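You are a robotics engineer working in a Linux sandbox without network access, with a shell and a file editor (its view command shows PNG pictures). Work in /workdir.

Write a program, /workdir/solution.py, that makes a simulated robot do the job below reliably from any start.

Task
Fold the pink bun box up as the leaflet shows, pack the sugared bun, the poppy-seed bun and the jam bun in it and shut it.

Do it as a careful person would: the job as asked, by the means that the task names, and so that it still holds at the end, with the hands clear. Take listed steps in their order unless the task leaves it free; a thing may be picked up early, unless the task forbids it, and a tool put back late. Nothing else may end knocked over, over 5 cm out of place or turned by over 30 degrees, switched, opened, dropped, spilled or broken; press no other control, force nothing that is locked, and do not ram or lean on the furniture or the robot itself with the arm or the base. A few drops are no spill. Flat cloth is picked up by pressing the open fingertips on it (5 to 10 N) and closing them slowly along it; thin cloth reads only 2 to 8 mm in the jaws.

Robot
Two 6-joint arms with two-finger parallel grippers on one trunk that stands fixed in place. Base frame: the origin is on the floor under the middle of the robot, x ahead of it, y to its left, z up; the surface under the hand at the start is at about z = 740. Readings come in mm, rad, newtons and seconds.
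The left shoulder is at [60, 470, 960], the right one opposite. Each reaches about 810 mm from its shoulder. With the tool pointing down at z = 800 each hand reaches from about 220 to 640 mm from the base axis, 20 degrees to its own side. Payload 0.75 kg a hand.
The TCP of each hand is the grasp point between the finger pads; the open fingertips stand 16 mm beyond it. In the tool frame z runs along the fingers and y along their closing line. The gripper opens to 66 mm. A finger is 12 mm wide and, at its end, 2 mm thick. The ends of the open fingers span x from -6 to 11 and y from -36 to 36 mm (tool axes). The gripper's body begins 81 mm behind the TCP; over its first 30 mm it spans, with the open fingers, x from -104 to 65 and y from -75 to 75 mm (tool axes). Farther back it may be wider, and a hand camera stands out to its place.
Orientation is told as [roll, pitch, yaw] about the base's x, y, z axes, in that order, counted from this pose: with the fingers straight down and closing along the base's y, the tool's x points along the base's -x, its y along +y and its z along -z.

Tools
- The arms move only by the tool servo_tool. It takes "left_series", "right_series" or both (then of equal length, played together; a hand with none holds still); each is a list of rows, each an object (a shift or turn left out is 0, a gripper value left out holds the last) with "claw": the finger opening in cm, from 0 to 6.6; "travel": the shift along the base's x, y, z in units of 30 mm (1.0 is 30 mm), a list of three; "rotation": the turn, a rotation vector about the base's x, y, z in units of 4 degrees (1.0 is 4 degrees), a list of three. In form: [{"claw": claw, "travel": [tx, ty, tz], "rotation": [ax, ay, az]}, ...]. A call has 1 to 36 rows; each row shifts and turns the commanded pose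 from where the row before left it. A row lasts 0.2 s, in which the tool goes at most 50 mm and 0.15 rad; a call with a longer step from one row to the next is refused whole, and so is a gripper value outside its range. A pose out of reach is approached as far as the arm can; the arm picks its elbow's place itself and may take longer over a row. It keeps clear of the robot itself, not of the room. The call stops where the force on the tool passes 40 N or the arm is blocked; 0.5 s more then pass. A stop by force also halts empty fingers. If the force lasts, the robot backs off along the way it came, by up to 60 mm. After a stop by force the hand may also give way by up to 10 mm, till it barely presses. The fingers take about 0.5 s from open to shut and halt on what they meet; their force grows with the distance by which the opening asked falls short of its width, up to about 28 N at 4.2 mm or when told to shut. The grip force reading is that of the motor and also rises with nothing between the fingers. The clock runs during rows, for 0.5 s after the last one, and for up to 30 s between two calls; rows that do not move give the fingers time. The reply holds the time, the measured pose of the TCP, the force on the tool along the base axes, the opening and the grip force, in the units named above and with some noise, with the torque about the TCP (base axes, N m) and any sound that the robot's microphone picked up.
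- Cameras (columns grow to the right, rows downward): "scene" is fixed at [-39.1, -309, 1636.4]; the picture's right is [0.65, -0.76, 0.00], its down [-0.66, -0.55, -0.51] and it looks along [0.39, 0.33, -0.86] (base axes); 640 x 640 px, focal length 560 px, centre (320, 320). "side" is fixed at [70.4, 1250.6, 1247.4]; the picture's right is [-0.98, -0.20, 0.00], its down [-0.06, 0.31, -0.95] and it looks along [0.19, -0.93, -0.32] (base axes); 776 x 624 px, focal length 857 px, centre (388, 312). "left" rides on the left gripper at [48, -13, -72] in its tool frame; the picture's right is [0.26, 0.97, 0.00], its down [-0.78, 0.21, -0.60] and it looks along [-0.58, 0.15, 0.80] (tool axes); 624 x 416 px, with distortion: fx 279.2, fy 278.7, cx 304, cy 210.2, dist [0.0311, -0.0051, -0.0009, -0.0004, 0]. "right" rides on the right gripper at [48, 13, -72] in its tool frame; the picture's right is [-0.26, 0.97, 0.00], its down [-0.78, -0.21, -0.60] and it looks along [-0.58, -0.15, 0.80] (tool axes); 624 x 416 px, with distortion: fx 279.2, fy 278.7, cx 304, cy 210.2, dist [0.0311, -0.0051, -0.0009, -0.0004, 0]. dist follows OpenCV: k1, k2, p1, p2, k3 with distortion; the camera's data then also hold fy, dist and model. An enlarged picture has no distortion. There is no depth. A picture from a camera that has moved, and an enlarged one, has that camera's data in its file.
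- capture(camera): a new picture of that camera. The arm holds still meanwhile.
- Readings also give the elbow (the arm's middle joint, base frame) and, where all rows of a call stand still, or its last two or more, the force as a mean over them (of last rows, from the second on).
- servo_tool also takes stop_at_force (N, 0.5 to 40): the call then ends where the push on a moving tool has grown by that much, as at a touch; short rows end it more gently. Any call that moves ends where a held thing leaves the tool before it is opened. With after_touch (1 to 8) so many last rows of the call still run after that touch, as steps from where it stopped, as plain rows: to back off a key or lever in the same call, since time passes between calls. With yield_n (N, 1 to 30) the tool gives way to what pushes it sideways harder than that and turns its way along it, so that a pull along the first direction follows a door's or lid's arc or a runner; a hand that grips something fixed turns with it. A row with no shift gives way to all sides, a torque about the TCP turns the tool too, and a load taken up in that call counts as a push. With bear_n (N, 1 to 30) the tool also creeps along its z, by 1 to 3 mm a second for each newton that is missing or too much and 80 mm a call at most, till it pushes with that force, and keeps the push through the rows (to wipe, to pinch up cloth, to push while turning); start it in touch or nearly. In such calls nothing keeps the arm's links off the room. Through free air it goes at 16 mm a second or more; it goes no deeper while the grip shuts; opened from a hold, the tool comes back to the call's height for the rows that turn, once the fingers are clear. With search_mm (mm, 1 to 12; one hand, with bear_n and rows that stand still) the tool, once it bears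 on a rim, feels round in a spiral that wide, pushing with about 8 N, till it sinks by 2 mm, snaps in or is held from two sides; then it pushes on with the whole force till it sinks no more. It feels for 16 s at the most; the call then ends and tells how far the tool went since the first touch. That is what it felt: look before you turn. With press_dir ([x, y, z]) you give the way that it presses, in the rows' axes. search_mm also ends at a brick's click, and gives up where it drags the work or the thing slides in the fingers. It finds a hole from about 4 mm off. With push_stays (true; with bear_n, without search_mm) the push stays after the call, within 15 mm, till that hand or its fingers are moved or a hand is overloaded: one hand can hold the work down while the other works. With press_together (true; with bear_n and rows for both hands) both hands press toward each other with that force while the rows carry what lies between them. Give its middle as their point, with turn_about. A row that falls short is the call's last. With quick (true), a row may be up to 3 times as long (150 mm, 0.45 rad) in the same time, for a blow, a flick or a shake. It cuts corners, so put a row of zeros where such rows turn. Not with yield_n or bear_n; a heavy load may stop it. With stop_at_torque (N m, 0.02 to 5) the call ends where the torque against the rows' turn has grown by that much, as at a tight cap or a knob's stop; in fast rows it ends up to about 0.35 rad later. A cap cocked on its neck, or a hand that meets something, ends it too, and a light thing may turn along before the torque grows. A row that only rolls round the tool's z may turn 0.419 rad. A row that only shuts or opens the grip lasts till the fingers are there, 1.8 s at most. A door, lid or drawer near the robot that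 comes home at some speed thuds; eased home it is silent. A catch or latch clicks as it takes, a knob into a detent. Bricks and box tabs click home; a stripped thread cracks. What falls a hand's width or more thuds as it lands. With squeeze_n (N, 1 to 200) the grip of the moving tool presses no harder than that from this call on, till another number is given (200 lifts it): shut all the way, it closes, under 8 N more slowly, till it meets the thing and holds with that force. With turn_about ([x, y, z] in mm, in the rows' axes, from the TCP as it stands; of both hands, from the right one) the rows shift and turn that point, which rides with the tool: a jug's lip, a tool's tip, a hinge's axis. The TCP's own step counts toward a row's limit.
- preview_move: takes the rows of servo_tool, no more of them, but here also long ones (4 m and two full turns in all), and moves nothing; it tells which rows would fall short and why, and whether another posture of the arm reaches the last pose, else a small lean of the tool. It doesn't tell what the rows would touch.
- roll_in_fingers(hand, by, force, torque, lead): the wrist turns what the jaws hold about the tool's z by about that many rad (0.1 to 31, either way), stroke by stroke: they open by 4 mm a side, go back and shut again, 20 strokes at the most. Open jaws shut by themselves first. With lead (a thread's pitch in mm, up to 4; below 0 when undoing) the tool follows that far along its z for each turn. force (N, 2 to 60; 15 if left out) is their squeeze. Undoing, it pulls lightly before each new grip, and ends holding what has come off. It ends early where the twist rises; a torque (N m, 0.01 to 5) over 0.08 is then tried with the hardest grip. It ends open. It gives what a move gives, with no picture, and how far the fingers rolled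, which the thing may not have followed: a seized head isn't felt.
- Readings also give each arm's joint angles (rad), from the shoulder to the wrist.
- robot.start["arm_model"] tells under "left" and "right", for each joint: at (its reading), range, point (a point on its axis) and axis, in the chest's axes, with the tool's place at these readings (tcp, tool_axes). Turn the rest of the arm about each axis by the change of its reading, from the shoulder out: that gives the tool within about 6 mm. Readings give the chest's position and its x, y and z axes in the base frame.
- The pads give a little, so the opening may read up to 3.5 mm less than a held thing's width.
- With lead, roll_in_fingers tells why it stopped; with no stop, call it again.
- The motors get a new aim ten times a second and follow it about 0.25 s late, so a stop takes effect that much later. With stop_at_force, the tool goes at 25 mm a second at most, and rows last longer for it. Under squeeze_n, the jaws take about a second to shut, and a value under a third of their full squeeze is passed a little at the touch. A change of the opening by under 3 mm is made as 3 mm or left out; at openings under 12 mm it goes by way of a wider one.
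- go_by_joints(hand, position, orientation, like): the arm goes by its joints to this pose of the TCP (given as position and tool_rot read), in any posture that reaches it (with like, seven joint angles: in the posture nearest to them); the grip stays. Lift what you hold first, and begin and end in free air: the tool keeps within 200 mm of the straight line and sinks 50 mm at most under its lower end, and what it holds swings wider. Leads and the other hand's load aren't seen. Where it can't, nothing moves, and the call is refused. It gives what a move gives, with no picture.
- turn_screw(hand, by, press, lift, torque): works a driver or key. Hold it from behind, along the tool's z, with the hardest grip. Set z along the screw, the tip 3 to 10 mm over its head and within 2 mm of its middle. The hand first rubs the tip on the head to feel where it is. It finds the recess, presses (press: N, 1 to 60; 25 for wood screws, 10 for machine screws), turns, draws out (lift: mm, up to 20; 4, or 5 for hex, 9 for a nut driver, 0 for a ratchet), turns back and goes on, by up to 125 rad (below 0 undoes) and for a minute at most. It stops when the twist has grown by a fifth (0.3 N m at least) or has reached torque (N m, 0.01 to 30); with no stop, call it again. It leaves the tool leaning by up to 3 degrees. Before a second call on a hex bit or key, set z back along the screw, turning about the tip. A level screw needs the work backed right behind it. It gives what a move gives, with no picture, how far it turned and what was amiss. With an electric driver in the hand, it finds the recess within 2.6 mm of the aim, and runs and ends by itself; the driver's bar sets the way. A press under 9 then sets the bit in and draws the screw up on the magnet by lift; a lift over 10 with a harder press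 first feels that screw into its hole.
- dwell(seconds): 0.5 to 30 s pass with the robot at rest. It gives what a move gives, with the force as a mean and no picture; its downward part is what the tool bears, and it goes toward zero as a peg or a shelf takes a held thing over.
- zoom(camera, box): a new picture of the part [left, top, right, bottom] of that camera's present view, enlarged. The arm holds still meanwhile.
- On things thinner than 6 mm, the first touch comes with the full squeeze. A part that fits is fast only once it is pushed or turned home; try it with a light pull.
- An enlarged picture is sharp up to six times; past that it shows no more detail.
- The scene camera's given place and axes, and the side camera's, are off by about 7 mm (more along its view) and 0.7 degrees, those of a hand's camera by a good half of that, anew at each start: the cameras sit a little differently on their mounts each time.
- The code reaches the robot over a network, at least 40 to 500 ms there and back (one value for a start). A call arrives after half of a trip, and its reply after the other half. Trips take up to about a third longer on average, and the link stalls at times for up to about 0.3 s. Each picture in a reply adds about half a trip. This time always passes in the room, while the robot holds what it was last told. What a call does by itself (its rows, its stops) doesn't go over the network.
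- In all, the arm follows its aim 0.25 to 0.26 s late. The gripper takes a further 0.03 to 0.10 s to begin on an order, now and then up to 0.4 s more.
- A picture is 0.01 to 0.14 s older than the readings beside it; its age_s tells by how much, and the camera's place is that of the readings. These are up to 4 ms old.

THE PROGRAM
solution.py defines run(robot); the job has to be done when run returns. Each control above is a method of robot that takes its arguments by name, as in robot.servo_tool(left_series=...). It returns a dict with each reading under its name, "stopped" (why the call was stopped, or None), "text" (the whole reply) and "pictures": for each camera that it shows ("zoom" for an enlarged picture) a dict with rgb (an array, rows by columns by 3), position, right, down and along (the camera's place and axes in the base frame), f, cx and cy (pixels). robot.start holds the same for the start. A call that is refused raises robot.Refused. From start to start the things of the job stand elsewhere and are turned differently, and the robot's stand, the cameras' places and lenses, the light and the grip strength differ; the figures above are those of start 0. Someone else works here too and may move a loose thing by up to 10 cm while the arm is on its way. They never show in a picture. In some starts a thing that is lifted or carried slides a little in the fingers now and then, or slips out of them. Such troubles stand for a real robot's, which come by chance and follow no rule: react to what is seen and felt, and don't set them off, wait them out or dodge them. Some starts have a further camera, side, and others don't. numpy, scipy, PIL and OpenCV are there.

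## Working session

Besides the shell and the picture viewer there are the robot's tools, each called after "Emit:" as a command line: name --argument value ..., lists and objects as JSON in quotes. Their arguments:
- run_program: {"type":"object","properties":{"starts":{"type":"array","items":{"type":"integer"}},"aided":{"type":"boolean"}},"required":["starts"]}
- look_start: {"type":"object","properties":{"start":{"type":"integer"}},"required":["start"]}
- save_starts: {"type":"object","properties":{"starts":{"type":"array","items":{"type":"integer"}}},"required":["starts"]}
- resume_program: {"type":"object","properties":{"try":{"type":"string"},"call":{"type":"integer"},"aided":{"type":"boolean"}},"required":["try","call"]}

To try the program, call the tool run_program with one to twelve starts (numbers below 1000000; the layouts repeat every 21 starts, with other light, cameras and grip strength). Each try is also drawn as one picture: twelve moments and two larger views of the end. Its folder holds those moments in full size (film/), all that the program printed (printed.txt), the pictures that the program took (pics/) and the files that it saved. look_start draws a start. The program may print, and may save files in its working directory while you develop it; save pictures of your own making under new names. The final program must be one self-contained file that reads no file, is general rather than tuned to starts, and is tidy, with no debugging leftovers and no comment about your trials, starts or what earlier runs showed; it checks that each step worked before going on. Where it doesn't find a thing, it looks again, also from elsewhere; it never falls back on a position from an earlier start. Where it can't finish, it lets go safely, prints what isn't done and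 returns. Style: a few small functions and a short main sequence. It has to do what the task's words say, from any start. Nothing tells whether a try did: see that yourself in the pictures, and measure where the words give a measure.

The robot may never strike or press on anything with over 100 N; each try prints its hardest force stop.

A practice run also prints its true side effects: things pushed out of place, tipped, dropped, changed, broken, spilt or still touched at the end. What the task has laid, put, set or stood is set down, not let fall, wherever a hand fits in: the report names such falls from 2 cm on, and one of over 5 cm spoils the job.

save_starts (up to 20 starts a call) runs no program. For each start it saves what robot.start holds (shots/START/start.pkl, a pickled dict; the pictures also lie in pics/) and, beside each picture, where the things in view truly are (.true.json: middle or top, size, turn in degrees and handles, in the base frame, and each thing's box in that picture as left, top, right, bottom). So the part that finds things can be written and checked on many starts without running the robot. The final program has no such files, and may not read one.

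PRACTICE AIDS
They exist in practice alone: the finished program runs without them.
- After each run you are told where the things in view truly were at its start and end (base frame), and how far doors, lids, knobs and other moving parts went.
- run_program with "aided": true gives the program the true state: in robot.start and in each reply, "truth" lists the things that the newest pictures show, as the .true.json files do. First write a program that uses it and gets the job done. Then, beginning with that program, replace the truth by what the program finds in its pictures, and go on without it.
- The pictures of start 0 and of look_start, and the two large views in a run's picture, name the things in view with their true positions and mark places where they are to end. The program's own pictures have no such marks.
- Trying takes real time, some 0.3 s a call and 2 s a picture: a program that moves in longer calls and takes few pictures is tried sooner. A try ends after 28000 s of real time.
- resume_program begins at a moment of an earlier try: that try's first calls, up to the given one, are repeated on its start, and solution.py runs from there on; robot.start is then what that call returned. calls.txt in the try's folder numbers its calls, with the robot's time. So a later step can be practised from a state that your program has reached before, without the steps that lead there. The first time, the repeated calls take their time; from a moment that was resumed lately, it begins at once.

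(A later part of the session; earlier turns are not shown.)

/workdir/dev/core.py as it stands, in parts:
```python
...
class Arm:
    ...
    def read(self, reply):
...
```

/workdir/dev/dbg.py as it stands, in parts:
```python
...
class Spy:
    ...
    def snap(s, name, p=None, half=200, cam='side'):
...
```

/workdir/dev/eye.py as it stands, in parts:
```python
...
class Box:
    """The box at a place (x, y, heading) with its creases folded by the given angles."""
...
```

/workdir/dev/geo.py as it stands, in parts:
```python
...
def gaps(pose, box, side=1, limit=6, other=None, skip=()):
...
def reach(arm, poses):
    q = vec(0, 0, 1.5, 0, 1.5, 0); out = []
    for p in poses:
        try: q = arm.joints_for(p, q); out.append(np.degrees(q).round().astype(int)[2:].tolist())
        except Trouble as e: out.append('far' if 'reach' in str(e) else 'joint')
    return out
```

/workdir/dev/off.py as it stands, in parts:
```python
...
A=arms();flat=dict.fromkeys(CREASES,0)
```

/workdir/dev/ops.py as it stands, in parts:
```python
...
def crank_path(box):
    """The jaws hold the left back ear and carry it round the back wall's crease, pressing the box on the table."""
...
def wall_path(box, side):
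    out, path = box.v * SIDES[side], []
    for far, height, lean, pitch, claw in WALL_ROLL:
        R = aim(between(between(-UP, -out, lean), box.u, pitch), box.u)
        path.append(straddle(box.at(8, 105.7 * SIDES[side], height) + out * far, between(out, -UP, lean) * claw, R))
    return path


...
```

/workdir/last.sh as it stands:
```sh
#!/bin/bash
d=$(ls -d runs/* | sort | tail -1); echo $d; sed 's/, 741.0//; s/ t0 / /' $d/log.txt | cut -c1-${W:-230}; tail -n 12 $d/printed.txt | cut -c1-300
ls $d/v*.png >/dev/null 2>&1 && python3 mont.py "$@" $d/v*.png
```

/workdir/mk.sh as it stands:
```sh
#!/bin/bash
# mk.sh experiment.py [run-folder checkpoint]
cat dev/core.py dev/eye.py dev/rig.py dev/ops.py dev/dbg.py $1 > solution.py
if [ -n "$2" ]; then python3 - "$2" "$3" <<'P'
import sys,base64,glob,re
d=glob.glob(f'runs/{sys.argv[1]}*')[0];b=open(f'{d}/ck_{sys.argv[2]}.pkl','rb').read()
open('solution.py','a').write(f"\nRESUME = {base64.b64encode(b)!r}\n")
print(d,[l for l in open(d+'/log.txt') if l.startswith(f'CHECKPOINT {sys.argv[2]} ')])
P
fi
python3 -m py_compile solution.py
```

```bash
cd /workdir && cat dev/rig.py dev/ops.py
```

```text
# ---------------------------------------------------------------- moving about the box

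OTHER = {'left': 'right', 'right': 'left'}


class Rig:
    """The hands and the eyes, with the moves that all steps share."""

    def __init__(self, robot):
        self.robot, self.hands = robot, Hands(robot)
        self.arms, self.move, self.eyes = self.hands.arms, self.hands.move, Eyes(self.hands)

    @property
    def box(self):
        return self.eyes.box

    def travel(self, name, pose, back=70):
        """Go to a pose by way of one drawn back along the fingers."""
        self.hands.place(name, pose.drawn_back(back))
        self.hands.settle({name: pose})

    def retreat(self, name, back=80):
        goal = self.arms[name].goal
        self.move({name: [goal.drawn_back(3), goal.drawn_back(back)]})

    def park(self, name):
        self.hands.place(name, Pose(vec(270, 400 * SIDES[name], 1020), DOWNWARD))

    def first_in_reach(self, name, paths):
        """The first of the paths that the arm can follow."""
        for index, path in enumerate(paths):
            if self.arms[name].reaches([path[0].drawn_back(70)] + path):
                return index
        raise Trouble(f'the {name} hand cannot reach its work')

    def look(self, name):
        picture = self.eyes.shoot(name)
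        found = self.eyes.track(picture)
        dbg_look(self, picture, found)
        return found

    def locate(self, name):
        """Look at the box, and search for it if it is not where it was."""
        if self.look(name):
            return
        pictures = [self.eyes.shoot(name), self.eyes.shoot('scene')]
        self.eyes.search(pictures, 112, 40)
        if not self.eyes.track(pictures[0]):
            raise Trouble('the box is not to be seen')

    def pressing(self, name, box, u, v):
        """The pose in which a hand presses on the flat card, leaning to its own side."""
        inward = -SIDES[name] * box.v
        return Pose(box.at(u, v, CARD + 2.7), aim(between(-UP, inward, 33), inward), 14)

    def hold(self, name, u=22, v=84, push=18):
        pose = self.pressing(name, self.box, u, v * SIDES[name])
        self.travel(name, pose.moved(UP * 6))
        self.move({name: pose.moved(push=-UP * push)}, step=3)

    def drag(self, place, push=7):
        """Slide the box to a place with a hand on either end."""
        start, spots = self.box, {}
        for name, s in SIDES.items():
            options = [(30, v * s) for v in (84, 135, 200, 0)]
            paths = [[self.pressing(name, box, *spot) for box in (start, Box(place, start.angles))] for spot in options]
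            spots[name] = options[self.first_in_reach(name, paths)]
            self.travel(name, self.pressing(name, start, *spots[name]).moved(UP * 6))

        def poses(where, height, force):
            return {name: self.pressing(name, Box(where, start.angles), *spot).moved(UP * height, push=-UP * force)
                    for name, spot in spots.items()}

        def line():
            left, right = (arm.pose().tip for arm in self.arms.values())
            return (left + right) / 2, np.degrees(np.arctan2(*(left - right)[1::-1]))

        self.move(poses(start.place, 0, push), step=3)
        (middle, heading), reached, target = line(), start.place, vec(*place)
        for _ in range(3):
            way = [poses(reached + (target - reached) * k / 6, 0, push) for k in range(1, 7)]
            self.move({name: [step[name] for step in way] for name in spots}, step=8, turn=2)
            now, turn = line()[0], line()[1] - heading
            reached = np.r_[(now + about(UP, turn) @ (start.origin - middle))[:2], start.place[2] + turn]
            log('drag', reached, self.robot.folds())
            if (np.abs(place - reached) < (5, 5, 2)).all():
                break
            target = target + (place - reached)
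        self.move(poses(reached, 8, 0))
        self.move({name: pose.drawn_back(90) for name, pose in poses(reached, 8, 0).items()})
        self.eyes.forget(PLACE, vec(6, 6, 3), reached)
        for name in SIDES:
            self.locate(name)


def survey(rig):
    """Find the blank, and look at it from several sides with each hand to learn where the hands truly are."""
    eyes = rig.eyes
    pictures = [Picture(rig.robot.start['pictures'][name], name, rig.arms.get(name)) for name in ('left', 'right', 'scene')]
    for picture in pictures[:2]:
        eyes.find_fingers(picture, 66)
    eyes.x[PLACE] = 380, 150, 0
    eyes.search(pictures, 256, 64)
    for picture in pictures:
        eyes.track(picture)
    rig.park('right')
    for name, arm in rig.arms.items():
        for u, v, height, swing, lean in ((-90, 0, 170, -25, 10), (-40, 90, 110, -60, 0), (-60, -60, 90, 3, 25),
                                          (-110, 20, 60, -25, 0), (60, 40, 130, -35, -15)):
            spot = rig.box.at(u, v * arm.side, height)
            out = unit((spot - arm.shoulder) * [1, 1, 0])
            views = [[Pose(spot - out * back, about(np.cross(out, UP), lean + min(back / 4, 20))
                           @ about(UP, swing * arm.side) @ DOWNWARD, 66)] for back in range(0, 400, 20)]
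            rig.move({name: views[rig.first_in_reach(name, views)]}, step=45, turn=8)
            rig.look(name)
        rig.park(name)


# ---------------------------------------------------------------- folding

def pinch_path(box, edge, out, bulk, tilt, top):
    """One pad finds a flat flap's edge while the other fingertip presses on the card; then the hand rocks back."""
    out, bulk = box.R @ out, box.R @ bulk

    def tilted(angle):
        return between(out, UP, angle) * 33, aim(between(-UP, out, angle), bulk)

    def finding(angle, gap, height=0, down=0, inward=0):
        half, R = tilted(angle)
        return Pose(box.at(*edge, height) + out * gap - half, R, 66, -UP * down - out * inward)

    def rocking(angle):
        half, R = tilted(angle)
        return Pose(box.at(*edge, CARD) - out * 67 + half, R, 52, -UP * 22)

    return ([finding(-4, 4, 12), finding(-4, 4, 5), finding(-4, 3, 0, 3), finding(-4, -1, 0, 3, 2),
             finding(tilt, -1, 0, 3, 1), finding(tilt, -1, 0, 22)],
            [rocking(angle) for angle in np.arange(tilt + 0.5, 3, 0.5)], [rocking(angle) for angle in np.linspace(6, top, 5)])


def pinch_up(rig, name, crease, edge, bulk, top):
    """Raise a flap's edge off the table."""
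    out, arm = PANELS[crease][2], rig.arms[name]
    rig.travel(name, pinch_path(rig.box, edge, out, bulk, 0, top)[0][0])
    for tilt in (-1.2, -0.6, -1.8, -1.2):
        rig.locate(name)
        find, lift, rock = pinch_path(rig.box, edge, out, bulk, tilt, top)
        rig.hands.settle({name: find[1]})
        rig.move({name: find[2:]}, step=2)
        rig.hands.grip(name, 52, 6); st(rig, 'squeezed', name)
        rig.move({name: lift})
        held = arm.width > 56
        if held:
            rig.move({name: rock}, turn=4, squeeze_n=12); st(rig, 'rocked', name)
            rig.hands.wait(2)
        rig.hands.grip(name, 66)
        rig.move({name: [arm.goal.moved(UP * 8 + rig.box.R @ out * 8), find[0].moved(UP * 40)]})
        rig.eyes.expect(crease, held * (top * 0.55 - 4), 6)
        rig.eyes.loosen(4, 2)
        rig.locate(name); st(rig, 'free', name)
        if rig.box.angles[crease] > 4:
            return
        rig.move({name: find[0]})
    raise Trouble(f'the {crease} does not come up')


def sweep_path(box, crease, edge, bulk, end, leans, pitch):
    """One pad takes a flap's raised edge along and lays the flap over."""
    _, at, out, _ = PANELS[crease]
    length, start = (vec(*edge, 0) - at) @ out, box.angles[crease]
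    hinge, out, bulk = box.at(*(edge - out[:2] * length), CARD / 2), box.R @ out, box.R @ bulk
    below = min((length * sind(start) - 0.5) / sind(84 - leans[0]), 0.3 * length)

    def pad(angle, gap=0, press=0, height=0):
        lean = np.interp(angle, (50, 178), leans)
        R = aim(between(between(-UP, -out, lean), bulk, pitch), bulk)
        outer, along = R[:, 1] * np.sign(R[:, 1] @ out), between(out, UP, angle)
        depth = np.interp(angle, (50 - leans[0], 80 - leans[0], 178), (below, 0.3 * length, 0.42 * length))
        point = hinge + along * length - between(out, UP, max(angle, 84 - lean)) * depth + out * gap
        point[2] = max(point[2], TABLE + 4.9 * abs(R[2, 0]) + 2.3 * abs(outer[2]) + CARD * 2 * angle / 180) + height
        claw = np.interp(angle, (90, 140), (66, 36))
        return Pose(point - outer * claw / 2, R, claw, -along * press)

    return [pad(start, 7, 0, 10), pad(start, 6)] + [pad(a, 0, np.interp(a, (40, 70), (3, 0))) for a in np.linspace(start, end, 14)]


def sweep_over(rig, name, crease, edge, bulk, end=178, hold=1):
    options = (((2, 2), 0), ((2, 30), 0), ((14, 30), 0), ((14, 30), 20), ((20, 45), 22), ((28, 48), 30))
    if crease != 'front':
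        options = options[2:]
    choice = options[rig.first_in_reach(name, [sweep_path(rig.box, crease, edge, bulk, end, *option) for option in options])]
    rig.travel(name, sweep_path(rig.box, crease, edge, bulk, end, *choice)[0])
    rig.locate(name)
    path = sweep_path(rig.box, crease, edge, bulk, end, *choice); log(choice)
    rig.hands.settle({name: path[1]})
    steps(rig, name, path[2:], step=8)
    rig.hands.wait(hold)
    rig.move({name: [pose.moved(UP * 3) for pose in path[:6:-1]] + [path[6].moved(UP * 50)]}, step=15)
    rig.eyes.expect(crease, 90, 8)
    rig.eyes.loosen(2, 1)
    rig.look(name); st(rig, 'done', name)


def straddle(leading, trailing, R):
    """The pose with one pad at a point, and the other so far from it along the closing line (a vector)."""
    return Pose(leading + trailing / 2, R, np.linalg.norm(trailing))


def roll_path(hinge, out, inward, fingers, bulk, radius):
    """One finger sweeps a standing flap round its crease while the other backs the panel that bears it."""
    R = aim(fingers, bulk)
    path = []
    for angle in (-55, -20, 10, 40, 70, 100, 125, 145, 160, 168):
        point = between(out, inward, angle) * radius
        behind = np.interp(angle, (100, 160, 176), (14, 4, 1))
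        path.append(straddle(hinge + point, -inward * max(point @ inward + behind, 2), R))
    return path


def clamp_pose(box, name):
    inward = -SIDES[name] * box.v
    wall = between(-box.u, UP, box.angles['front'])
    return Pose(box.on('front', -53.5 - 36, 58 * SIDES[name]), aim(between(-wall, inward, 33), inward), 30)


def clamp_front(rig, name):
    """Take the standing front wall between the fingers and press it on the table."""
    rig.travel(name, clamp_pose(rig.box, name).drawn_back(45))
    rig.locate(name)
    pose = clamp_pose(rig.box, name)
    rig.hands.settle({name: pose})
    rig.hands.grip(name, 0)
    rig.move({name: pose.moved(claw=0, push=-UP * 10)}); st(rig, 'clamped', name)


def roll_ear(rig, side):
    def paths():
        box = rig.box
        out, inward = box.v * SIDES[side], box.turns[NAMES.index('front')][:, 2]
        hinge = box.on('front', -53.5 - 28, 103.5 * SIDES[side])
        return [roll_path(hinge, out, inward, between(-between(-box.u, UP, box.angles['front']), -out, lean), -out, 29)
                for lean in (28, 38)]

    choice = rig.first_in_reach(side, paths())
    rig.travel(side, paths()[choice][0].drawn_back(45))
    rig.locate(side)
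    path = paths()[choice]; log(choice)
    rig.hands.settle({side: path[0]})
    steps(rig, side, path[1:], step=10)
    rig.move({side: [path[-1].moved(rig.box.u * 20, 66), path[-1].moved(rig.box.u * 20 + UP * 60, 66)]})
    rig.eyes.expect(f'{side} front ear', 92, 8)
    rig.eyes.loosen(2, 1)
    rig.look(side); st(rig, 'done', side)


def crank_path(box):
    """The jaws hold the left back ear and carry it round the back wall's crease, pressing the box on the table."""
    def pose(angle, press):
        point = box.folded({'back': angle, 'left back ear': 90}).on('left back ear', 53.5 + 9, 103.5 + 40)
        R = aim(between(-UP, box.u, np.interp(angle, (0, 56, 75), (-32, 24, 26))), -box.u)
        return Pose(point, R, 0, -UP * press - box.u * np.interp(angle, (0, 8, 30), (0, 4, 0)))

    return [pose(angle, np.interp(angle, (0, 8, 30, 60, 82, 91), (12, 22, 12, 9, 9, 20))) for angle in np.linspace(0, 91, 12)]


def raise_back(rig):
    rig.travel('left', crank_path(rig.box)[0].moved(UP * 45, 50), 15)
    rig.locate('left')
    path = crank_path(rig.box)
    rig.hands.settle({'left': [path[0].moved(UP * 30, 36), path[0].moved(claw=30)]})
    rig.hands.grip('left', 0); st(rig, 'gripped', 'left')
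    steps(rig, 'left', path, step=4)
    rig.eyes.expect('left back ear', 90, 3)
    rig.eyes.expect('back', 90, 3)
    rig.eyes.loosen(3, 2)


# How a side wall is rolled: the leading fingertip (outward from the crease, height), lean, pitch and opening.
WALL_ROLL = [(136, 16, 25, 0, 2), (135, 4, 25, 0, 2), (124, 4, 25, 0, 2), (120, 16, 25, 0, 2), (114, 30, 25, 3, 2), (98, 52, 25, 10, 2),
             (67, 78, 25, 20, 2), (33, 92, 25, 28, 2), (-8, 86, 25, 33, 24), (-30, 78, 25, 35, 42), (-42, 64, 25, 35, 48),
             (-40, 43, 18, 35, 43), (-27, 26, 10, 36, 28.5), (-14, 20, 5, 38, 15)]


def wall_path(box, side):
    out, path = box.v * SIDES[side], []
    for far, height, lean, pitch, claw in WALL_ROLL:
        R = aim(between(between(-UP, -out, lean), box.u, pitch), box.u)
        path.append(straddle(box.at(8, 105.7 * SIDES[side], height) + out * far, between(out, -UP, lean) * claw, R))
    return path


def roll_wall(rig, side):
    rig.travel(side, wall_path(rig.box, side)[0])
    rig.locate(side)
    path = wall_path(rig.box, side)
    rig.hands.settle({side: path[1]})
    steps(rig, side, path[2:], step=8, turn=4)
    rig.move({side: path[-1].moved(rig.box.v * SIDES[side] * 4, 6)}); st(rig, 'pinch', side)
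    rig.hands.grip(side, 0); st(rig, 'shut', side)
```

```bash
cd /workdir && cat dev/dbg.py dev/s5.py dev/off.py dev/geo.py
```

```text
# ---------------------------------------------------------------- dev only
import pickle, time
from PIL import Image
np.set_printoptions(precision=1, suppress=True, linewidth=220)
LOG = open('log.txt', 'w')
def log(*a): print(*a, file=LOG, flush=True)
QUIET = ('.png', 'stops so far', 'stopped in row', 'taken', 'joints allow', 'of its own')
SHORT = {'front wall': 'front', 'back wall': 'back', 'tuck flap': 'tuck'}
class Spy:
    """Wraps the robot, keeps the truth."""
    def __init__(s, robot):
        s._r = robot; s.start = robot.start; s.Refused = robot.Refused; s.truth = {}; s.n = 0; s.calls = 0; s.t = 0; s.fresh = []; s.note(robot.start)
    def note(s, r):
        s.t = r.get('time', s.t)
        if 'truth' in r: s.fresh = []
        for t in r.get('truth', []):
            k = t['name'].replace('pink bun box', '').strip() or 'box'
            k = SHORT.get(k, k).replace('outer wall', 'outer').replace('wall top', 'top').replace('inner wall', 'inner').replace('lid wing', 'wing')
            s.truth[k] = t; s.fresh.append(k)
        for l in r.get('text', '').split('\n'):
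            if l.strip() and not l.startswith(('left_', 'right_', 'time', 'chest', 'truth', '[', '{')) and not any(w in l for w in QUIET): log('  TEXT', s.t, l[:300])
        if r.get('stopped'): log('  STOP', s.t, str(r['stopped'])[:150])
        if 'left_position' in r: s.last = r
        return r
    def __getattr__(s, k):
        def f(**kw):
            s.calls += 1
            return s.note(getattr(s._r, k)(**kw))
        return f
    def folds(s):
        b = s.truth.get('box')
        if not b: return ''
        ab = lambda k: ''.join(w[0] for w in k.split()) if ' ' in k else k
        return f"{b['centre']} {b['yaw'] + 90:.0f} t{b['tilt']} " + ' '.join(f"{ab(k)}{'' if k in s.fresh else '?'}={s.truth[k]['now']:.0f}" for k in CREASES if k in s.truth and abs(s.truth[k]['now']) > 0.6)
    def save(s, name, rgb):
        s.n += 1; Image.fromarray(rgb).save(f'v{s.n:02d}_{name}.png')
    def snap(s, name, p=None, half=200, cam='side'):
        c = s.start['pictures'].get(cam) if 'pictures' in s.start else None
        if c is None:
            if not hasattr(s, '_' + cam) or callable(getattr(s, '_' + cam)): s.__dict__['_' + cam] = s.capture(camera=cam)['pictures'][cam]
            c = s.__dict__['_' + cam]
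        d = np.array(p) - c['position']; z = d @ c['along']; k = half * c['f'] / z; Hh, W = c['rgb'].shape[:2]
        u, v = c['cx'] + c['f'] * (d @ c['right']) / z, c['cy'] + c['f'] * (d @ c['down']) / z
        b = [int(max(0, u - k)), int(max(0, v - k * .75)), int(min(W, u + k)), int(min(Hh, v + k * .75))]
        s.save(name, s.zoom(camera=cam, box=b)['pictures']['zoom']['rgb'])
def overlay(E, pic):
    im = pic.rgb.copy(); box = E.box; view = E.view(pic)
    for i, (_, _, _, o) in enumerate(PANELS.values()):
        P = box.points(np.full(len(o), i), np.c_[o, np.zeros(len(o))])
        if ((P - view[0]) @ view[1][:, 2]).min() > 20: cv2.polylines(im, [np.round(pic.project(P, view) * 8).astype(np.int32)], True, (0, 255, 255), 1, cv2.LINE_AA, 3)
    return im
def st(rig, tag, *hs):
    b = rig.box; out = []
    for h in hs:
        a = rig.arms[h]; p = a.pose()
        out.append(f"{h[0]} tip{(p.tip - b.origin) @ b.R} off{(p.tip - a.goal.tip) @ b.R} F{a.force @ b.R} w{a.width}")
    log(f'{tag} t={rig.robot.t:.0f}', *out, '|', rig.robot.folds())
SAVE_LOOKS = [False]
def ab(k): return ''.join(w[0] for w in k.split()) if ' ' in k else k
def dbg_look(rig, pic, found):
    if not found or SAVE_LOOKS[0]:
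        b = rig.box
        log('   look', pic.camera, found, rig.eyes.good, '/', rig.eyes.shown, b.place, ' '.join(f'{ab(k)}={a:.0f}' for k, a in b.angles.items() if abs(a) > 1.5))
        if not found or SAVE_LOOKS[0] > 1: rig.robot.save('look', overlay(rig.eyes, pic))
FINE = [False]
def steps(rig, name, path, snaps=(), **kw):
    if not FINE[0]:
        stop = rig.move({name: path}, **kw); st(rig, 'path', name); return stop
    rig.robot.capture(camera='side')
    for i, p in enumerate(path):
        stop = rig.move({name: p}, **kw); st(rig, f' {i}', name)
        if i in snaps or (FINE[0] is not True and i in FINE[0]): rig.robot.snap(f'p{i}', p.tip + UP * 20, 120)
        if stop: return stop
def cheat(rig):
    for c in ('scene', 'side'): rig.robot.capture(camera=c)
    T = rig.robot.truth
    for k in CREASES:
        if k in T and abs(T[k]['now'] - rig.box.angles[k]) > 4: rig.eyes.expect(k, T[k]['now'], 1.5)
    b = T['box']; p = vec(*b['centre'][:2], b['yaw'] + 90)
    if np.abs(p - rig.box.place).max() > 4: log('CHEAT place', p, rig.box.place); rig.eyes.forget(PLACE, vec(2, 2, 1), p)
    log('TRUE', rig.robot.folds())
def checkpoint(rig, name):
    cheat(rig)
    rig.hands.take(rig.robot.dwell(seconds=0.5))
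    state = dict(name=name, calls=rig.robot.calls, eyes={k: v for k, v in vars(rig.eyes).items() if k not in ('hands', 'robot')}, truth=rig.robot.truth,
                 rig={k: v for k, v in vars(rig).items() if k not in ('hands', 'robot', 'arms', 'move', 'eyes')},
                 arms={n: {**vars(a), 'goal': vars(a.goal)} for n, a in rig.arms.items()})
    pickle.dump(state, open(f'ck_{name}.pkl', 'wb')); log('CHECKPOINT', name, rig.robot.calls)
def stages(robot, steps, until=None):
    import base64, traceback
    robot = Spy(robot); rig = Rig(robot); names = [n for n, _ in steps]; first = 0
    if RESUME:
        state = pickle.loads(base64.b64decode(RESUME)); first = names.index(state['name']) + 1
        vars(rig.eyes).update(state['eyes']); vars(rig).update(state['rig']); robot.calls = state['calls']; robot.truth = state['truth']
        for n, a in rig.arms.items(): vars(a).update(state['arms'][n]); a.goal = Pose(**a.goal)
    try:
        for n, f in steps[first:]:
            log('==', n); f(rig); checkpoint(rig, n)
            if n == until: break
    except Exception:
        log(traceback.format_exc()[-700:])
        try: robot.snap('fail', rig.box.at(0, 0, 70), 260)
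        except Exception: pass
    return rig
RESUME = None

X, Y = vec(1, 0, 0), vec(0, 1, 0)
def s_survey(rig):
    survey(rig)
    for _ in range(2):
        if abs(rig.box.place[2]) > 4 or abs(rig.box.place[1] - Y0) > 10: rig.drag(vec(345, Y0, 0)); st(rig, 'dragged', 'left')
    rig.park('right')
def s_pinch(rig):
    SAVE_LOOKS[0] = 1
    pinch_up(rig, 'left', 'left inner', (0, 231), X, 35)
    pinch_up(rig, 'left', 'left back ear', (79, 151.8), X, 38)
    pinch_up(rig, 'left', 'right back ear', (79, -151.8), X, 38)
    pinch_up(rig, 'left', 'right inner', (0, -231), X, 35)
    pinch_up(rig, 'left', 'front', (-114.7, 22), Y, 28)
def s_front(rig):
    SAVE_LOOKS[0] = 1
    rig.hold('right', 26, 76, 26)
    sweep_over(rig, 'left', 'front', (-114.7, 22), Y, 150, 8)
def s_lbe(rig):
    sweep_over(rig, 'left', 'left back ear', (79, 151.8), X)
def s_rbe(rig):
    SAVE_LOOKS[0] = 1
    rig.retreat('right'); rig.retreat('left', 30)
    rig.hold('left', 26, 76, 26)
    sweep_over(rig, 'right', 'right back ear', (79, -151.8), X)
def s_rfe(rig):
    SAVE_LOOKS[0] = 1
    rig.retreat('right', 60); rig.retreat('left', 90)
    clamp_front(rig, 'left')
    roll_ear(rig, 'right')
def s_crank(rig):
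    rig.hands.grip('left', 30); rig.retreat('left'); rig.park('right')
    raise_back(rig)
def s_rwall(rig):
    FINE[0] = (3, 5, 7, 9, 11)
    assert rig.robot.truth['back']['now'] > 80
    roll_wall(rig, 'right')
    rig.robot.snap('right', rig.box.at(0, 0, 60), 200)
Y0 = 190
STEPS = [('survey', s_survey), ('pinch', s_pinch), ('front', s_front), ('lbe', s_lbe), ('rbe', s_rbe), ('rfe', s_rfe), ('crank', s_crank),
 ('rwall', s_rwall)]
def run(robot):
    stages(robot, STEPS)
for f in ('core','eye','rig','ops','geo'): exec(open(f'/workdir/dev/{f}.py').read())
np.set_printoptions(precision=1, suppress=True, linewidth=220)
A=arms();flat=dict.fromkeys(CREASES,0)
"""Offline clearance tool."""
from scipy.spatial import ConvexHull
def hand_parts(w, side):
    P = {}
    for s, n in ((1, 'f+'), (-1, 'f-')):
        pts = []
        for d, x0, x1, y0, y1 in ((0, -4.9, 4.9, 0, 2.3), (50, -23, 15, 4.9, 24), (66, -34, 24, 6.5, 26.5)):
            pts += [(x, s * (w / 2 + y), -d) for x in (x0, x1) for y in (y0, y1)]
        P[n] = pts
        P['c' + n[1]] = [(x, s * (w / 2 + y), -d) for x in (-32, 22) for y in (7, 27) for d in (66, 87)]
    B = lambda x, y, d: [(a, b, -c) for a in x for b in y for c in d]
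    P['rail'] = B((-32, 22), (-78, 78), (86, 115)); P['cam'] = B((33, 57), (-13 * side - 13, -13 * side + 13), (82, 107))
    P['motor'] = B((-50, 8), (-24, 24), (100, 150)); P['brk'] = B((-80, -45), (-15, 15), (120, 150))
    P['d405'] = [(x, y, -d) for x, d in ((-116, 108), (-80, 128), (-96, 156), (-135, 138)) for y in (-26, 26)]
    P['wrist'] = B((-48, 20), (-32, 32), (150, 240))
    return {k: np.array(v, float) for k, v in P.items()}
def surface(pts, n=5):
    h = ConvexHull(pts); out = []
    for t in pts[h.simplices]:
        out += [(t[0] * i + t[1] * j + t[2] * (n - i - j)) / n for i in range(n + 1) for j in range(n + 1 - i)]
    return np.array(out)
_g = np.mgrid[-290:290:3, -290:290:3].reshape(2, -1).T
_fine = outline_samples(1.5)
CLOUD_PANEL = np.concatenate([np.full(MASKS[i][_g[:, 1] + 300, _g[:, 0] + 300].sum(), i) for i in range(len(PANELS))] + [_fine[0]])
CLOUD = np.vstack([np.c_[_g, _g[:, 0] * 0][MASKS[i][_g[:, 1] + 300, _g[:, 0] + 300]] for i in range(len(PANELS))] + [_fine[1]]).astype(float)
def short(k): return ''.join(w[0] for w in k.split()) if ' ' in k else k
def gaps(pose, box, side=1, limit=6, other=None, skip=()):
    out = {}; C = (box.points(CLOUD_PANEL, CLOUD) - pose.tip) @ pose.R
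    if other is not None: O = (np.vstack([surface(p) for p in hand_parts(other.claw, -side).values()]) @ other.R.T + other.tip - pose.tip) @ pose.R
    for n, pts in hand_parts(pose.claw, side).items():
        eq = ConvexHull(pts).equations; d = (C @ eq[:, :3].T + eq[:, 3]).max(1) - 0.9
        for i in np.unique(CLOUD_PANEL[d < limit]): out[f'{n}/{short(NAMES[i])}'] = d[CLOUD_PANEL == i].min()
        W = pts @ pose.R.T + pose.tip
        if W[:, 2].min() - TABLE < limit: out[n + '/table'] = W[:, 2].min() - TABLE
        S = surface(pts) @ pose.R.T + pose.tip; g = np.maximum(S[:, 0] - 152, S[:, 2] - 882).min()
        if g < limit + 10: out[n + '/STAND'] = g
        if other is not None:
            g = (O @ eq[:, :3].T + eq[:, 3]).max(1).min()
            if g < limit + 20: out[n + '/HAND'] = g
    return {k: round(float(v)) for k, v in out.items() if not any(k.startswith(s) for s in skip)}
def draw(items, out='pics/a.png', views=((200, 25), (270, 5)), size=330, k=0.75):
    cols = []
    for box, poses in items:
        col = []
        for az, el in views:
            f = -vec(cosd(az) * cosd(el), sind(az) * cosd(el), sind(el)); r = unit(np.cross(f, UP)); dn = np.cross(f, r)
            c = box.at(0, 0, 70) * .5 + poses[0][0].tip * .5 + UP * 20; polys = []
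            for i, (_, _, _, o) in enumerate(PANELS.values()): polys.append((box.points(np.full(len(o), i), np.c_[o, o[:, 0] * 0]), (230, 150, 170)))
            for pose, side in poses:
                for pts in hand_parts(pose.claw, side).values():
                    W = pts @ pose.R.T + pose.tip
                    polys += [(W[t], (110, 110, 120)) for t in ConvexHull(pts).simplices]
            im = np.full((size, size, 3), 255, np.uint8); Z = np.full((size, size), 1e9); yy, xx = np.mgrid[:size, :size]
            for P, colr in polys:
                q = np.c_[(P - c) @ r * k + size / 2, (P - c) @ dn * k + size / 2]; z = (P - c) @ f
                m = cv2.fillPoly(np.zeros((size, size), np.uint8), [np.round(q).astype(np.int32)], 1) > 0
                co = np.linalg.lstsq(np.c_[q, np.ones(len(q))], z, rcond=None)[0]; zz = np.clip(co[0] * xx + co[1] * yy + co[2], z.min(), z.max()); m &= zz < Z
                nrm = np.linalg.svd(P - P.mean(0))[2][2]; Z[m] = zz[m]; im[m] = np.array(colr) * (.55 + .45 * abs(nrm @ unit(vec(.3, .5, .8))))
            col.append(im)
        cols.append(np.vstack(col))
    cv2.imwrite(out, np.hstack(cols)[..., ::-1])
class Fake:
    start = {}
def arms():
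    import pickle; st = pickle.load(open('shots/14/start.pkl', 'rb')); return {n: Arm(n, st) for n in SIDES}
def reach(arm, poses):
    q = vec(0, 0, 1.5, 0, 1.5, 0); out = []
    for p in poses:
        try: q = arm.joints_for(p, q); out.append(np.degrees(q).round().astype(int)[2:].tolist())
        except Trouble as e: out.append('far' if 'reach' in str(e) else 'joint')
    return out
```

```bash
cd /workdir; ls runs; ls runs/032*; ls start0 start0/pics
```

```text
002_start0
003_start0
004_start14
005_start14
006_start14
007_start13
007_start14
007_start7
008_start0
009_start14
010_start14
011_start14
012_start14
013_start14
014_start14
015_start14
016_start14
017_start14
018_start10
019_start10
020_start10
021_start10
022_start10
023_start10
024_start10
025_start10
026_start10
027_start10
028_start10
029_start10
030_start10
031_start10
032_start10
calls.txt
ck_crank.pkl
ck_rfe.pkl
ck_rwall.pkl
film
film.png
log.txt
pics
printed.txt
solution.py
v01_p3.png
v02_p5.png
v03_p7.png
v04_p9.png
v05_p11.png
v06_right.png
start0:
pics

start0/pics:
000_left.json
000_left.png
000_right.json
000_right.png
000_scene.json
000_scene.png
000_side.json
000_side.png
```

View /workdir/start0/pics/000_scene.png

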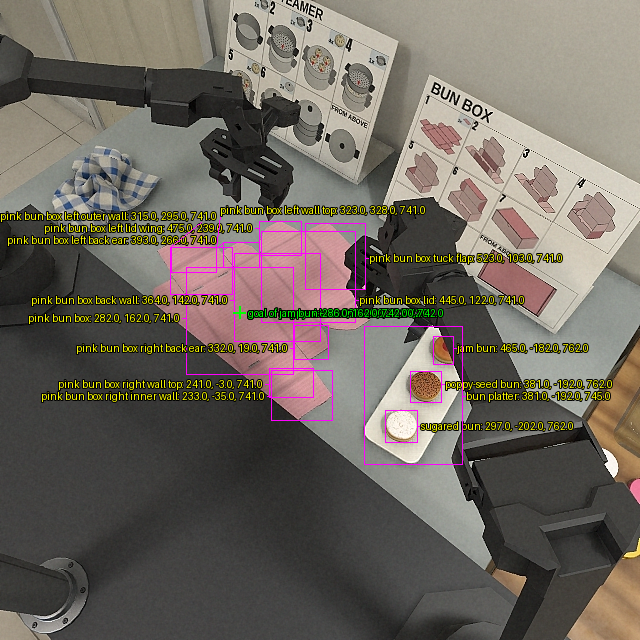

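```bash
cd /workdir && cat mont.py && ./last.sh
```

```text
import sys
from PIL import Image, ImageDraw
def mont(files,out='pics/a.png',cols=None,w=None):
    ims=[Image.open(f).convert('RGB') for f in files]
    n=len(ims); cols=cols or (1 if n==1 else 2 if n<=4 else 3 if n<=9 else 4)
    w=w or min(max(m.width for m in ims),1200//cols)
    ims=[m.resize((w,int(m.height*w/m.width)),Image.LANCZOS) for m in ims]
    rows=[ims[i:i+cols] for i in range(0,n,cols)]
    W=Image.new('RGB',(w*cols,sum(max(m.height for m in r) for r in rows)))
    y=0;k=0
    for r in rows:
        for i,m in enumerate(r):
            ImageDraw.Draw(m).text((4,4),files[k].split('/')[-1],fill=(255,255,0));k+=1
            W.paste(m,(i*w,y))
        y+=max(m.height for m in r)
    W.save(out)
if __name__=='__main__':
    a=sys.argv[1:];kw={}
    while a[0].startswith('-'):
        k=a.pop(0);v=a.pop(0)
        if k=='-c':kw['cols']=int(v)
        if k=='-w':kw['w']=int(v)
        if k=='-o':kw['out']=v
    mont(a,**kw)
runs/032_start10
== rfe
   look left True 137 / 147 [349.5 198.2  -6.4] front=86 lbe=97 li=17 rbe=97 ri=12
clamped t=374 l tip[-55.6  57.9  37.6] off[ 0.7 -0.1  0.8] F[-2.1 -0.2 10.4] w1.0 | [351.0, 197.0] -7 front=85 lbe=96 li=16 rbe=97 rt=-1 ri?=13
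   look right True 95 / 107 [349.8 198.1  -6.4] front=86 lbe=97 li=17 rbe=97 ri=12
0
path t=390 r tip[-49.5 -76.3  29.9] off[ 4.4 -1.1  0.9] F[ 0.1 -1.3  0.2] w9.0 | [353.0, 199.0] -6 front=85 lbe=96 li=16 rbe=97 rfe=169 rt=-1 ri=13
   look right True 107 / 135 [353.5 199.2  -5.1] front=86 lbe=98 li=17 rbe=97 rfe=92 ri=12
done t=393 r tip[-41.3 -76.4  87.6] off[-2.2 -0.7 -1.3] F[ 0.7  1.  -1.4] w65.6 | [353.0, 199.0] -6 front=85 lbe=96 li=16 rbe=97 rfe=88 rt=-1 ri=13
TRUE [353.0, 199.0] -6 front=85 lbe=96 li=16 rbe=97 rfe=88 rt=-1 ri=13
CHECKPOINT rfe 229
== crank
   look left True 100 / 107 [354.  199.   -5.3] front=86 lbe=98 li=17 rbe=97 rfe=89 ri=12
gripped t=415 l tip[ 63.1 103.6  40.9] off[ 0.6  0.1 -0. ] F[ 3.2 -1.  -0.1] w0.8 | [354.0, 199.0] -5 front=84 lbe=90 li=16 rbe=97 rfe?=88 rt?=-1 ri?=13
path t=421 l tip[  9.5 105.6   5.2] off[-3.9  2.1 -4. ] F[1.5 0.9 7.3] w1.0 | [356.0, 198.0] -4 front=84 back=92 lbe=88 lo=1 li=16 rbe=97 rfe?=88 rt?=-1 ri?=13
TRUE [356.0, 198.0] -4 front=84 back=92 lbe=88 lo=1 li=16 rbe=97 rfe?=88 rt?=-1 ri?=13
CHECKPOINT crank 247
== rwall
   look right True 30 / 31 [354.7 199.6  -3.2] front=86 back=92 lbe=90 li=17 rbe=97 rfe=89 ri=12
 0 t=434 r tip[   8.4 -233.5    1.4] off[ 0.4 -2.9 -2.2] F[-2.3 -5.2  1.1] w2.2 | [356.0, 198.0] -3 front=84 back=92 lbe=88 lo=1 li=16 rbe?=97 rfe?=88 rt=-1 ri=12
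 1 t=435 r tip[   9.9 -230.5   11.4] off[ 1.9 -3.9 -4.2] F[ 0.5 -1.6  0.2] w1.8 | [357.0, 199.0] -3 front=84 back=92 lbe=88 lo=1 li=16 rbe?=97 rfe?=88 ri=20
 2 t=437 r tip[  10.4 -222.    28.1] off[ 2.4 -1.4 -1.5] F[ 2.4  0.1 -0.4] w2.2 | [357.0, 199.0] -3 front=84 back=92 lbe=88 lo=1 li=16 rbe?=97 rfe?=88 rt=8 ri=30
 3 t=439 r tip[  10.7 -204.7   53.2] off[ 2.7 -0.1  1.6] F[-2.1 -3.4  0.4] w2.4 | [357.0, 199.0] -3 front?=84 back=92 lbe=88 lo=1 li=16 rbe?=97 rfe?=88 ro=8 rt=12 ri=40
 4 t=442 r tip[   7.2 -171.8   78.5] off[-0.8  1.8  0.9] F[ 1.4  1.1 -2.1] w2.8 | [355.0, 198.0, 743.0] -4 t1 front?=84 back?=92 lbe=88 lo=1 li=16 rbe=97 rfe=88 ro=16 rt=14 ri=60
 5 t=444 r tip[   7.7 -140.1   90.7] off[-0.3 -0.5 -0.9] F[-0.7 -2.3 -0.6] w2.4 | [355.0, 198.0] -4 front?=84 back?=92 lbe=88 lo=1 li=16 rbe=97 rfe=88 ro=36 rt=13 ri=66
 6 t=446 r tip[   7.8 -108.9   80.8] off[-0.2 -0.3 -0.2] F[ 2.3  4.7 -1. ] w24.2 | [355.0, 198.0] -4 front?=84 back?=92 lbe=88 lo=1 li=16 rbe=97 rfe=88 ro=56 rt=12 ri=83
 7 t=448 r tip[  8.  -93.4  76.6] off[-0.   1.3  7.5] F[-0.7 -3.6  4.3] w41.6 | [355.0, 198.0] -4 front?=84 back?=92 lbe=88 lo=1 li=16 rbe=97 rfe=100 ro=69 rt=12 ri=101
 8 t=450 r tip[  8.8 -77.3  77.9] off[ 0.8  8.2 24. ] F[-2.5 -5.5 11.7] w46.8 | [355.0, 198.0] -4 front?=84 back?=92 lbe=88 lo=1 li=16 rbe=97 rfe=123 ro=78 rt=11 ri=101
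 9 t=452 r tip[  9.8 -70.2  73.4] off[ 1.8 16.  37.1] F[-1.1 -3.8 14.7] w42.8 | [355.0, 198.0] -4 front?=84 back?=92 lbe=88 lo=1 li?=16 rbe=97 rfe=133 ro=82 rt=11 ri=101
 10 t=454 r tip[ 10.7 -72.7  67.9] off[ 2.7 20.  44.3] F[-0.2 -1.3 17.7] w26.8 | [355.0, 198.0] -4 front?=84 back?=92 lbe=88 lo=1 li?=16 rbe=97 rfe=133 ro=82 rt=11 ri=101
 11 t=456 r tip[ 10.5 -76.8  65.1] off[ 2.5 22.4 45.7] F[ 4.3 13.1 14.9] w13.2 | [355.0, 198.0] -4 front?=84 back?=92 lbe=88 lo=1 li=16 rbe=97 rfe=132 ro=82 rt=11 ri=102
pinch t=457 r tip[  9.9 -80.9  64.1] off[ 1.9 22.3 44.8] F[-0.4  0.6 14.9] w4.6 | [355.0, 198.0] -4 front?=84 back?=92 lbe=88 lo=1 li=16 rbe=97 rfe=129 ro=81 rt=10 ri=102
shut t=458 r tip[  9.3 -82.1  63.2] off[ 1.3 21.  43.9] F[-0.  -0.3 15.6] w0.0 | [355.0, 198.0] -4 front?=84 back?=92 lbe=88 lo=1 li=16 rbe=97 rfe=128 ro=81 rt=10 ri=103
TRUE [355.0, 198.0] -4 front?=84 back?=92 lbe=88 lo=1 li=16 rbe=97 rfe=128 ro=81 rt=10 ri=103
CHECKPOINT rwall 279
```

View /workdir/pics/a.png

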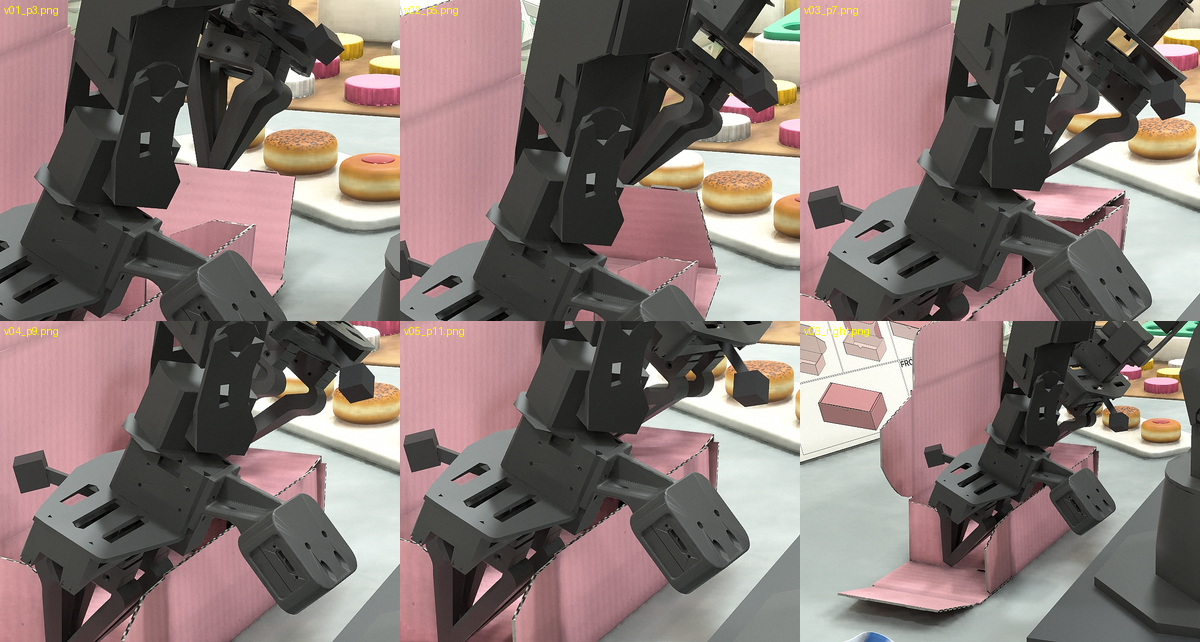

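```bash
cd /workdir && python3 - <<'E'
import re
s=open('dev/ops.py').read()
i=s.index('WALL_ROLL = ['); j=s.index('def wall_path')
s=s[:i]+'''WALL_ROLL = [(136, 16, 25, 0, 2), (135, 4, 25, 0, 2), (124, 4, 25, 0, 2), (120, 16, 25, 0, 2), (114, 30, 25, 3, 2), (98, 50, 25, 6, 2),
             (82, 56, 25, 8, 2), (70, 10, 25, 10, 2), (59, 26, 25, 14, 2), (48, 40, 25, 18, 2), (34, 51, 25, 23, 2), (18, 57, 25, 28, 2),
             (2, 60, 25, 31, 2), (-9, 76, 25, 33, 13), (-21, 77, 25, 34, 24), (-30, 72, 25, 35, 34), (-35, 60, 25, 35, 40),
             (-31, 44, 20, 35, 34), (-22, 31, 14, 36, 24), (-13, 22, 6, 38, 14)]


'''+s[j:]
open('dev/ops.py','w').write(s)
s=open('dev/s5.py').read()
s=s.replace("FINE[0] = (3, 5, 7, 9, 11)","FINE[0] = (5, 8, 10, 13, 16)")
open('dev/s5.py','w').write(s)
s=open('dev/dbg.py').read()
s=s.replace("def snap(s, name, p=None, half=200, cam='side'):","def snap(s, name, p=None, half=200, cam=None):\n        cam = cam or CAM[0]").replace("FINE = [False]","FINE = [False]; CAM = ['side']")
open('dev/dbg.py','w').write(s)
s=open('dev/s5.py').read()
s=s.replace("    assert rig.robot.truth['back']","    CAM[0] = 'scene'\n    assert rig.robot.truth['back']")
open('dev/s5.py','w').write(s)
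E
cat > dev/t8.py <<'E'
exec(open('dev/off.py').read())
box=Box((356,198,-4),{**flat,'front':84,'back':92,'left back ear':88,'right back ear':97,'right front ear':88})
P=wall_path(box,'right')
print(reach(A['right'],P))
for p in P: print(gaps(p,box,-1,other=crank_path(box)[-1],skip=('f+/ri','f-/ri','f+/ro','f-/ro','f+/rt','f-/rt')))
E
python3 dev/t8.py; ./mk.sh dev/s5.py 032 crank
```

```text
[[98, 32, 28, 27], [98, 34, 27, 25], [95, 32, 28, 28], [95, 30, 29, 31], [95, 24, 27, 37], [93, 16, 28, 48], [89, 10, 29, 54], [87, 6, 23, 59], [86, -6, 23, 72], [84, -17, 25, 84], [82, -29, 28, 97], [77, -39, 32, 107], [72, -42, 35, 110], [70, -44, 38, 111], [67, -45, 40, 112], [66, -46, 40, 114], [65, -47, 40, 115], [59, -44, 45, 108], [53, -42, 52, 103], [42, -41, 63, 96]]
{}
{'f+/table': 4, 'f-/table': 2}
{'f+/table': 4, 'f-/table': 2}
{}
{}
{}
{}
{}
{}
{}
{}
{}
{}
{}
{}
{}
{'f-/rbe': 5, 'f-/rfe': 4}
{'f-/rbe': 5, 'f-/rfe': 3}
{'f-/rbe': 6, 'f-/rfe': 3}
{'f+/front': 4, 'f+/rbe': 4, 'f-/rbe': 6, 'f-/rfe': 2}
runs/032_start10 ['CHECKPOINT crank 247\n']
```

Emit:
resume_program --try "032_start10" --call 247 --aided true

```text
start 10: the program ran to its end; ended at 475 s after 41 calls; force stops 0; side effects: bb box left back ear is still touched; bb box right side is still touched; bb box right inner is still touched; picture: runs/033_start10/film.png
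truly, at the start (base frame, mm): pink bun box middle [320.0, 189.0, 741.0], turned -112.0 degrees; sugared bun middle [425.0, -267.0, 762.0], turned -126.0 degrees; pink bun box inside top [324.0, 188.0, 742.0], turned -112.0 degrees; poppy-seed bun middle [357.0, -216.0, 762.0], turned -57.0 degrees; jam bun middle [289.0, -165.0, 762.0], turned 14.0 degrees; bun platter middle [357.0, -216.0, 745.0], turned 54.0 degrees; pink bun box right inner wall middle [244.0, 1.0, 741.0], turned to 0.0 degrees (shut 90.0, open 0.0); pink bun box right outer wall middle [269.0, 62.0, 741.0], turned to -0.0 degrees (shut 90.0, open 0.0); pink bun box right front ear middle [196.0, 102.0, 741.0], turned to -0.0 degrees (shut 90.0, open 0.0); pink bun box right wall top middle [256.0, 31.0, 741.0], turned to 0.0 degrees (shut 90.0, open 0.0); pink bun box right back ear middle [349.0, 40.0, 741.0], turned to 0.0 degrees (shut 90.0, open 0.0); pink bun box front wall middle [242.0, 221.0, 741.0], turned to 0.0 degrees (shut 90.0, open 0.0); pink bun box right lid wing middle [432.0, 14.0, 741.0], turned to 0.0 degrees (shut 90.0, open 0.0); pink bun box back wall middle [399.0, 157.0, 741.0], turned to -0.0 degrees (shut 90.0, open 0.0); pink bun box lid middle [476.0, 126.0, 741.0], turned to -0.0 degrees (shut 90.0, open 0.0); pink bun box left front ear middle [291.0, 338.0, 741.0], turned to -0.0 degrees (shut 90.0, open 0.0)
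truly, at the end (base frame, mm): pink bun box middle [359.0, 202.0, 741.0], turned -92.0 degrees; sugared bun middle [425.0, -267.0, 762.0], turned -126.0 degrees; pink bun box inside top [363.0, 202.0, 742.0], turned -92.0 degrees; poppy-seed bun middle [357.0, -216.0, 762.0], turned -57.0 degrees; jam bun middle [289.0, -165.0, 762.0], turned 14.0 degrees; pink bun box right inner wall middle [356.0, 101.0, 775.0], turned to 125.0 degrees (shut 90.0, open 0.0); pink bun box right outer wall middle [356.0, 96.0, 772.0], turned to 90.4 degrees (shut 90.0, open 0.0); pink bun box right wall top middle [356.0, 99.0, 804.0], turned to 54.6 degrees (shut 90.0, open 0.0); pink bun box right front ear middle [323.0, 100.0, 773.0], turned to 90.0 degrees (shut 90.0, open 0.0); pink bun box left back ear middle [392.0, 305.0, 770.0], turned to 88.0 degrees (shut 90.0, open 0.0); pink bun box left outer wall middle [364.0, 339.0, 741.0], turned to 0.6 degrees (shut 90.0, open 0.0); pink bun box right back ear middle [385.0, 98.0, 770.0], turned to 89.9 degrees (shut 90.0, open 0.0); pink bun box left front ear middle [307.0, 331.0, 770.0], turned to -0.3 degrees (shut 90.0, open 0.0); pink bun box left wall top middle [365.0, 372.0, 742.0], turned to 0.5 degrees (shut 90.0, open 0.0); pink bun box right lid wing middle [408.0, 79.0, 856.0], turned to -1.4 degrees (shut 90.0, open 0.0); pink bun box left inner wall middle [367.0, 404.0, 751.0], turned to 15.7 degrees (shut 90.0, open 0.0)
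truly, parts that move: pink bun box right inner wall turns from 90 (shut) to 0 (open) degrees: 0 at the start, 0 to 138.8 on the way, 125 at the end; pink bun box right outer wall turns from 90 (shut) to 0 (open) degrees: -0 at the start, -0 to 90.6 on the way, 90.4 at the end; pink bun box right front ear turns from 90 (shut) to 0 (open) degrees: -0 at the start, -0.4 to 169.2 on the way, 90 at the end; pink bun box right wall top turns from 90 (shut) to 0 (open) degrees: 0 at the start, -1.1 to 54.6 on the way, 54.6 at the end; pink bun box right back ear turns from 90 (shut) to 0 (open) degrees: 0 at the start, 0 to 99.6 on the way, 89.9 at the end; pink bun box front wall turns from 90 (shut) to 0 (open) degrees: 0 at the start, 0 to 85.5 on the way, 83.9 at the end; pink bun box right lid wing turns from 90 (shut) to 0 (open) degrees: 0 at the start, -4.4 to 0.2 on the way, -1.4 at the end; pink bun box back wall turns from 90 (shut) to 0 (open) degrees: -0 at the start, -0.1 to 92.1 on the way, 92.1 at the end
```

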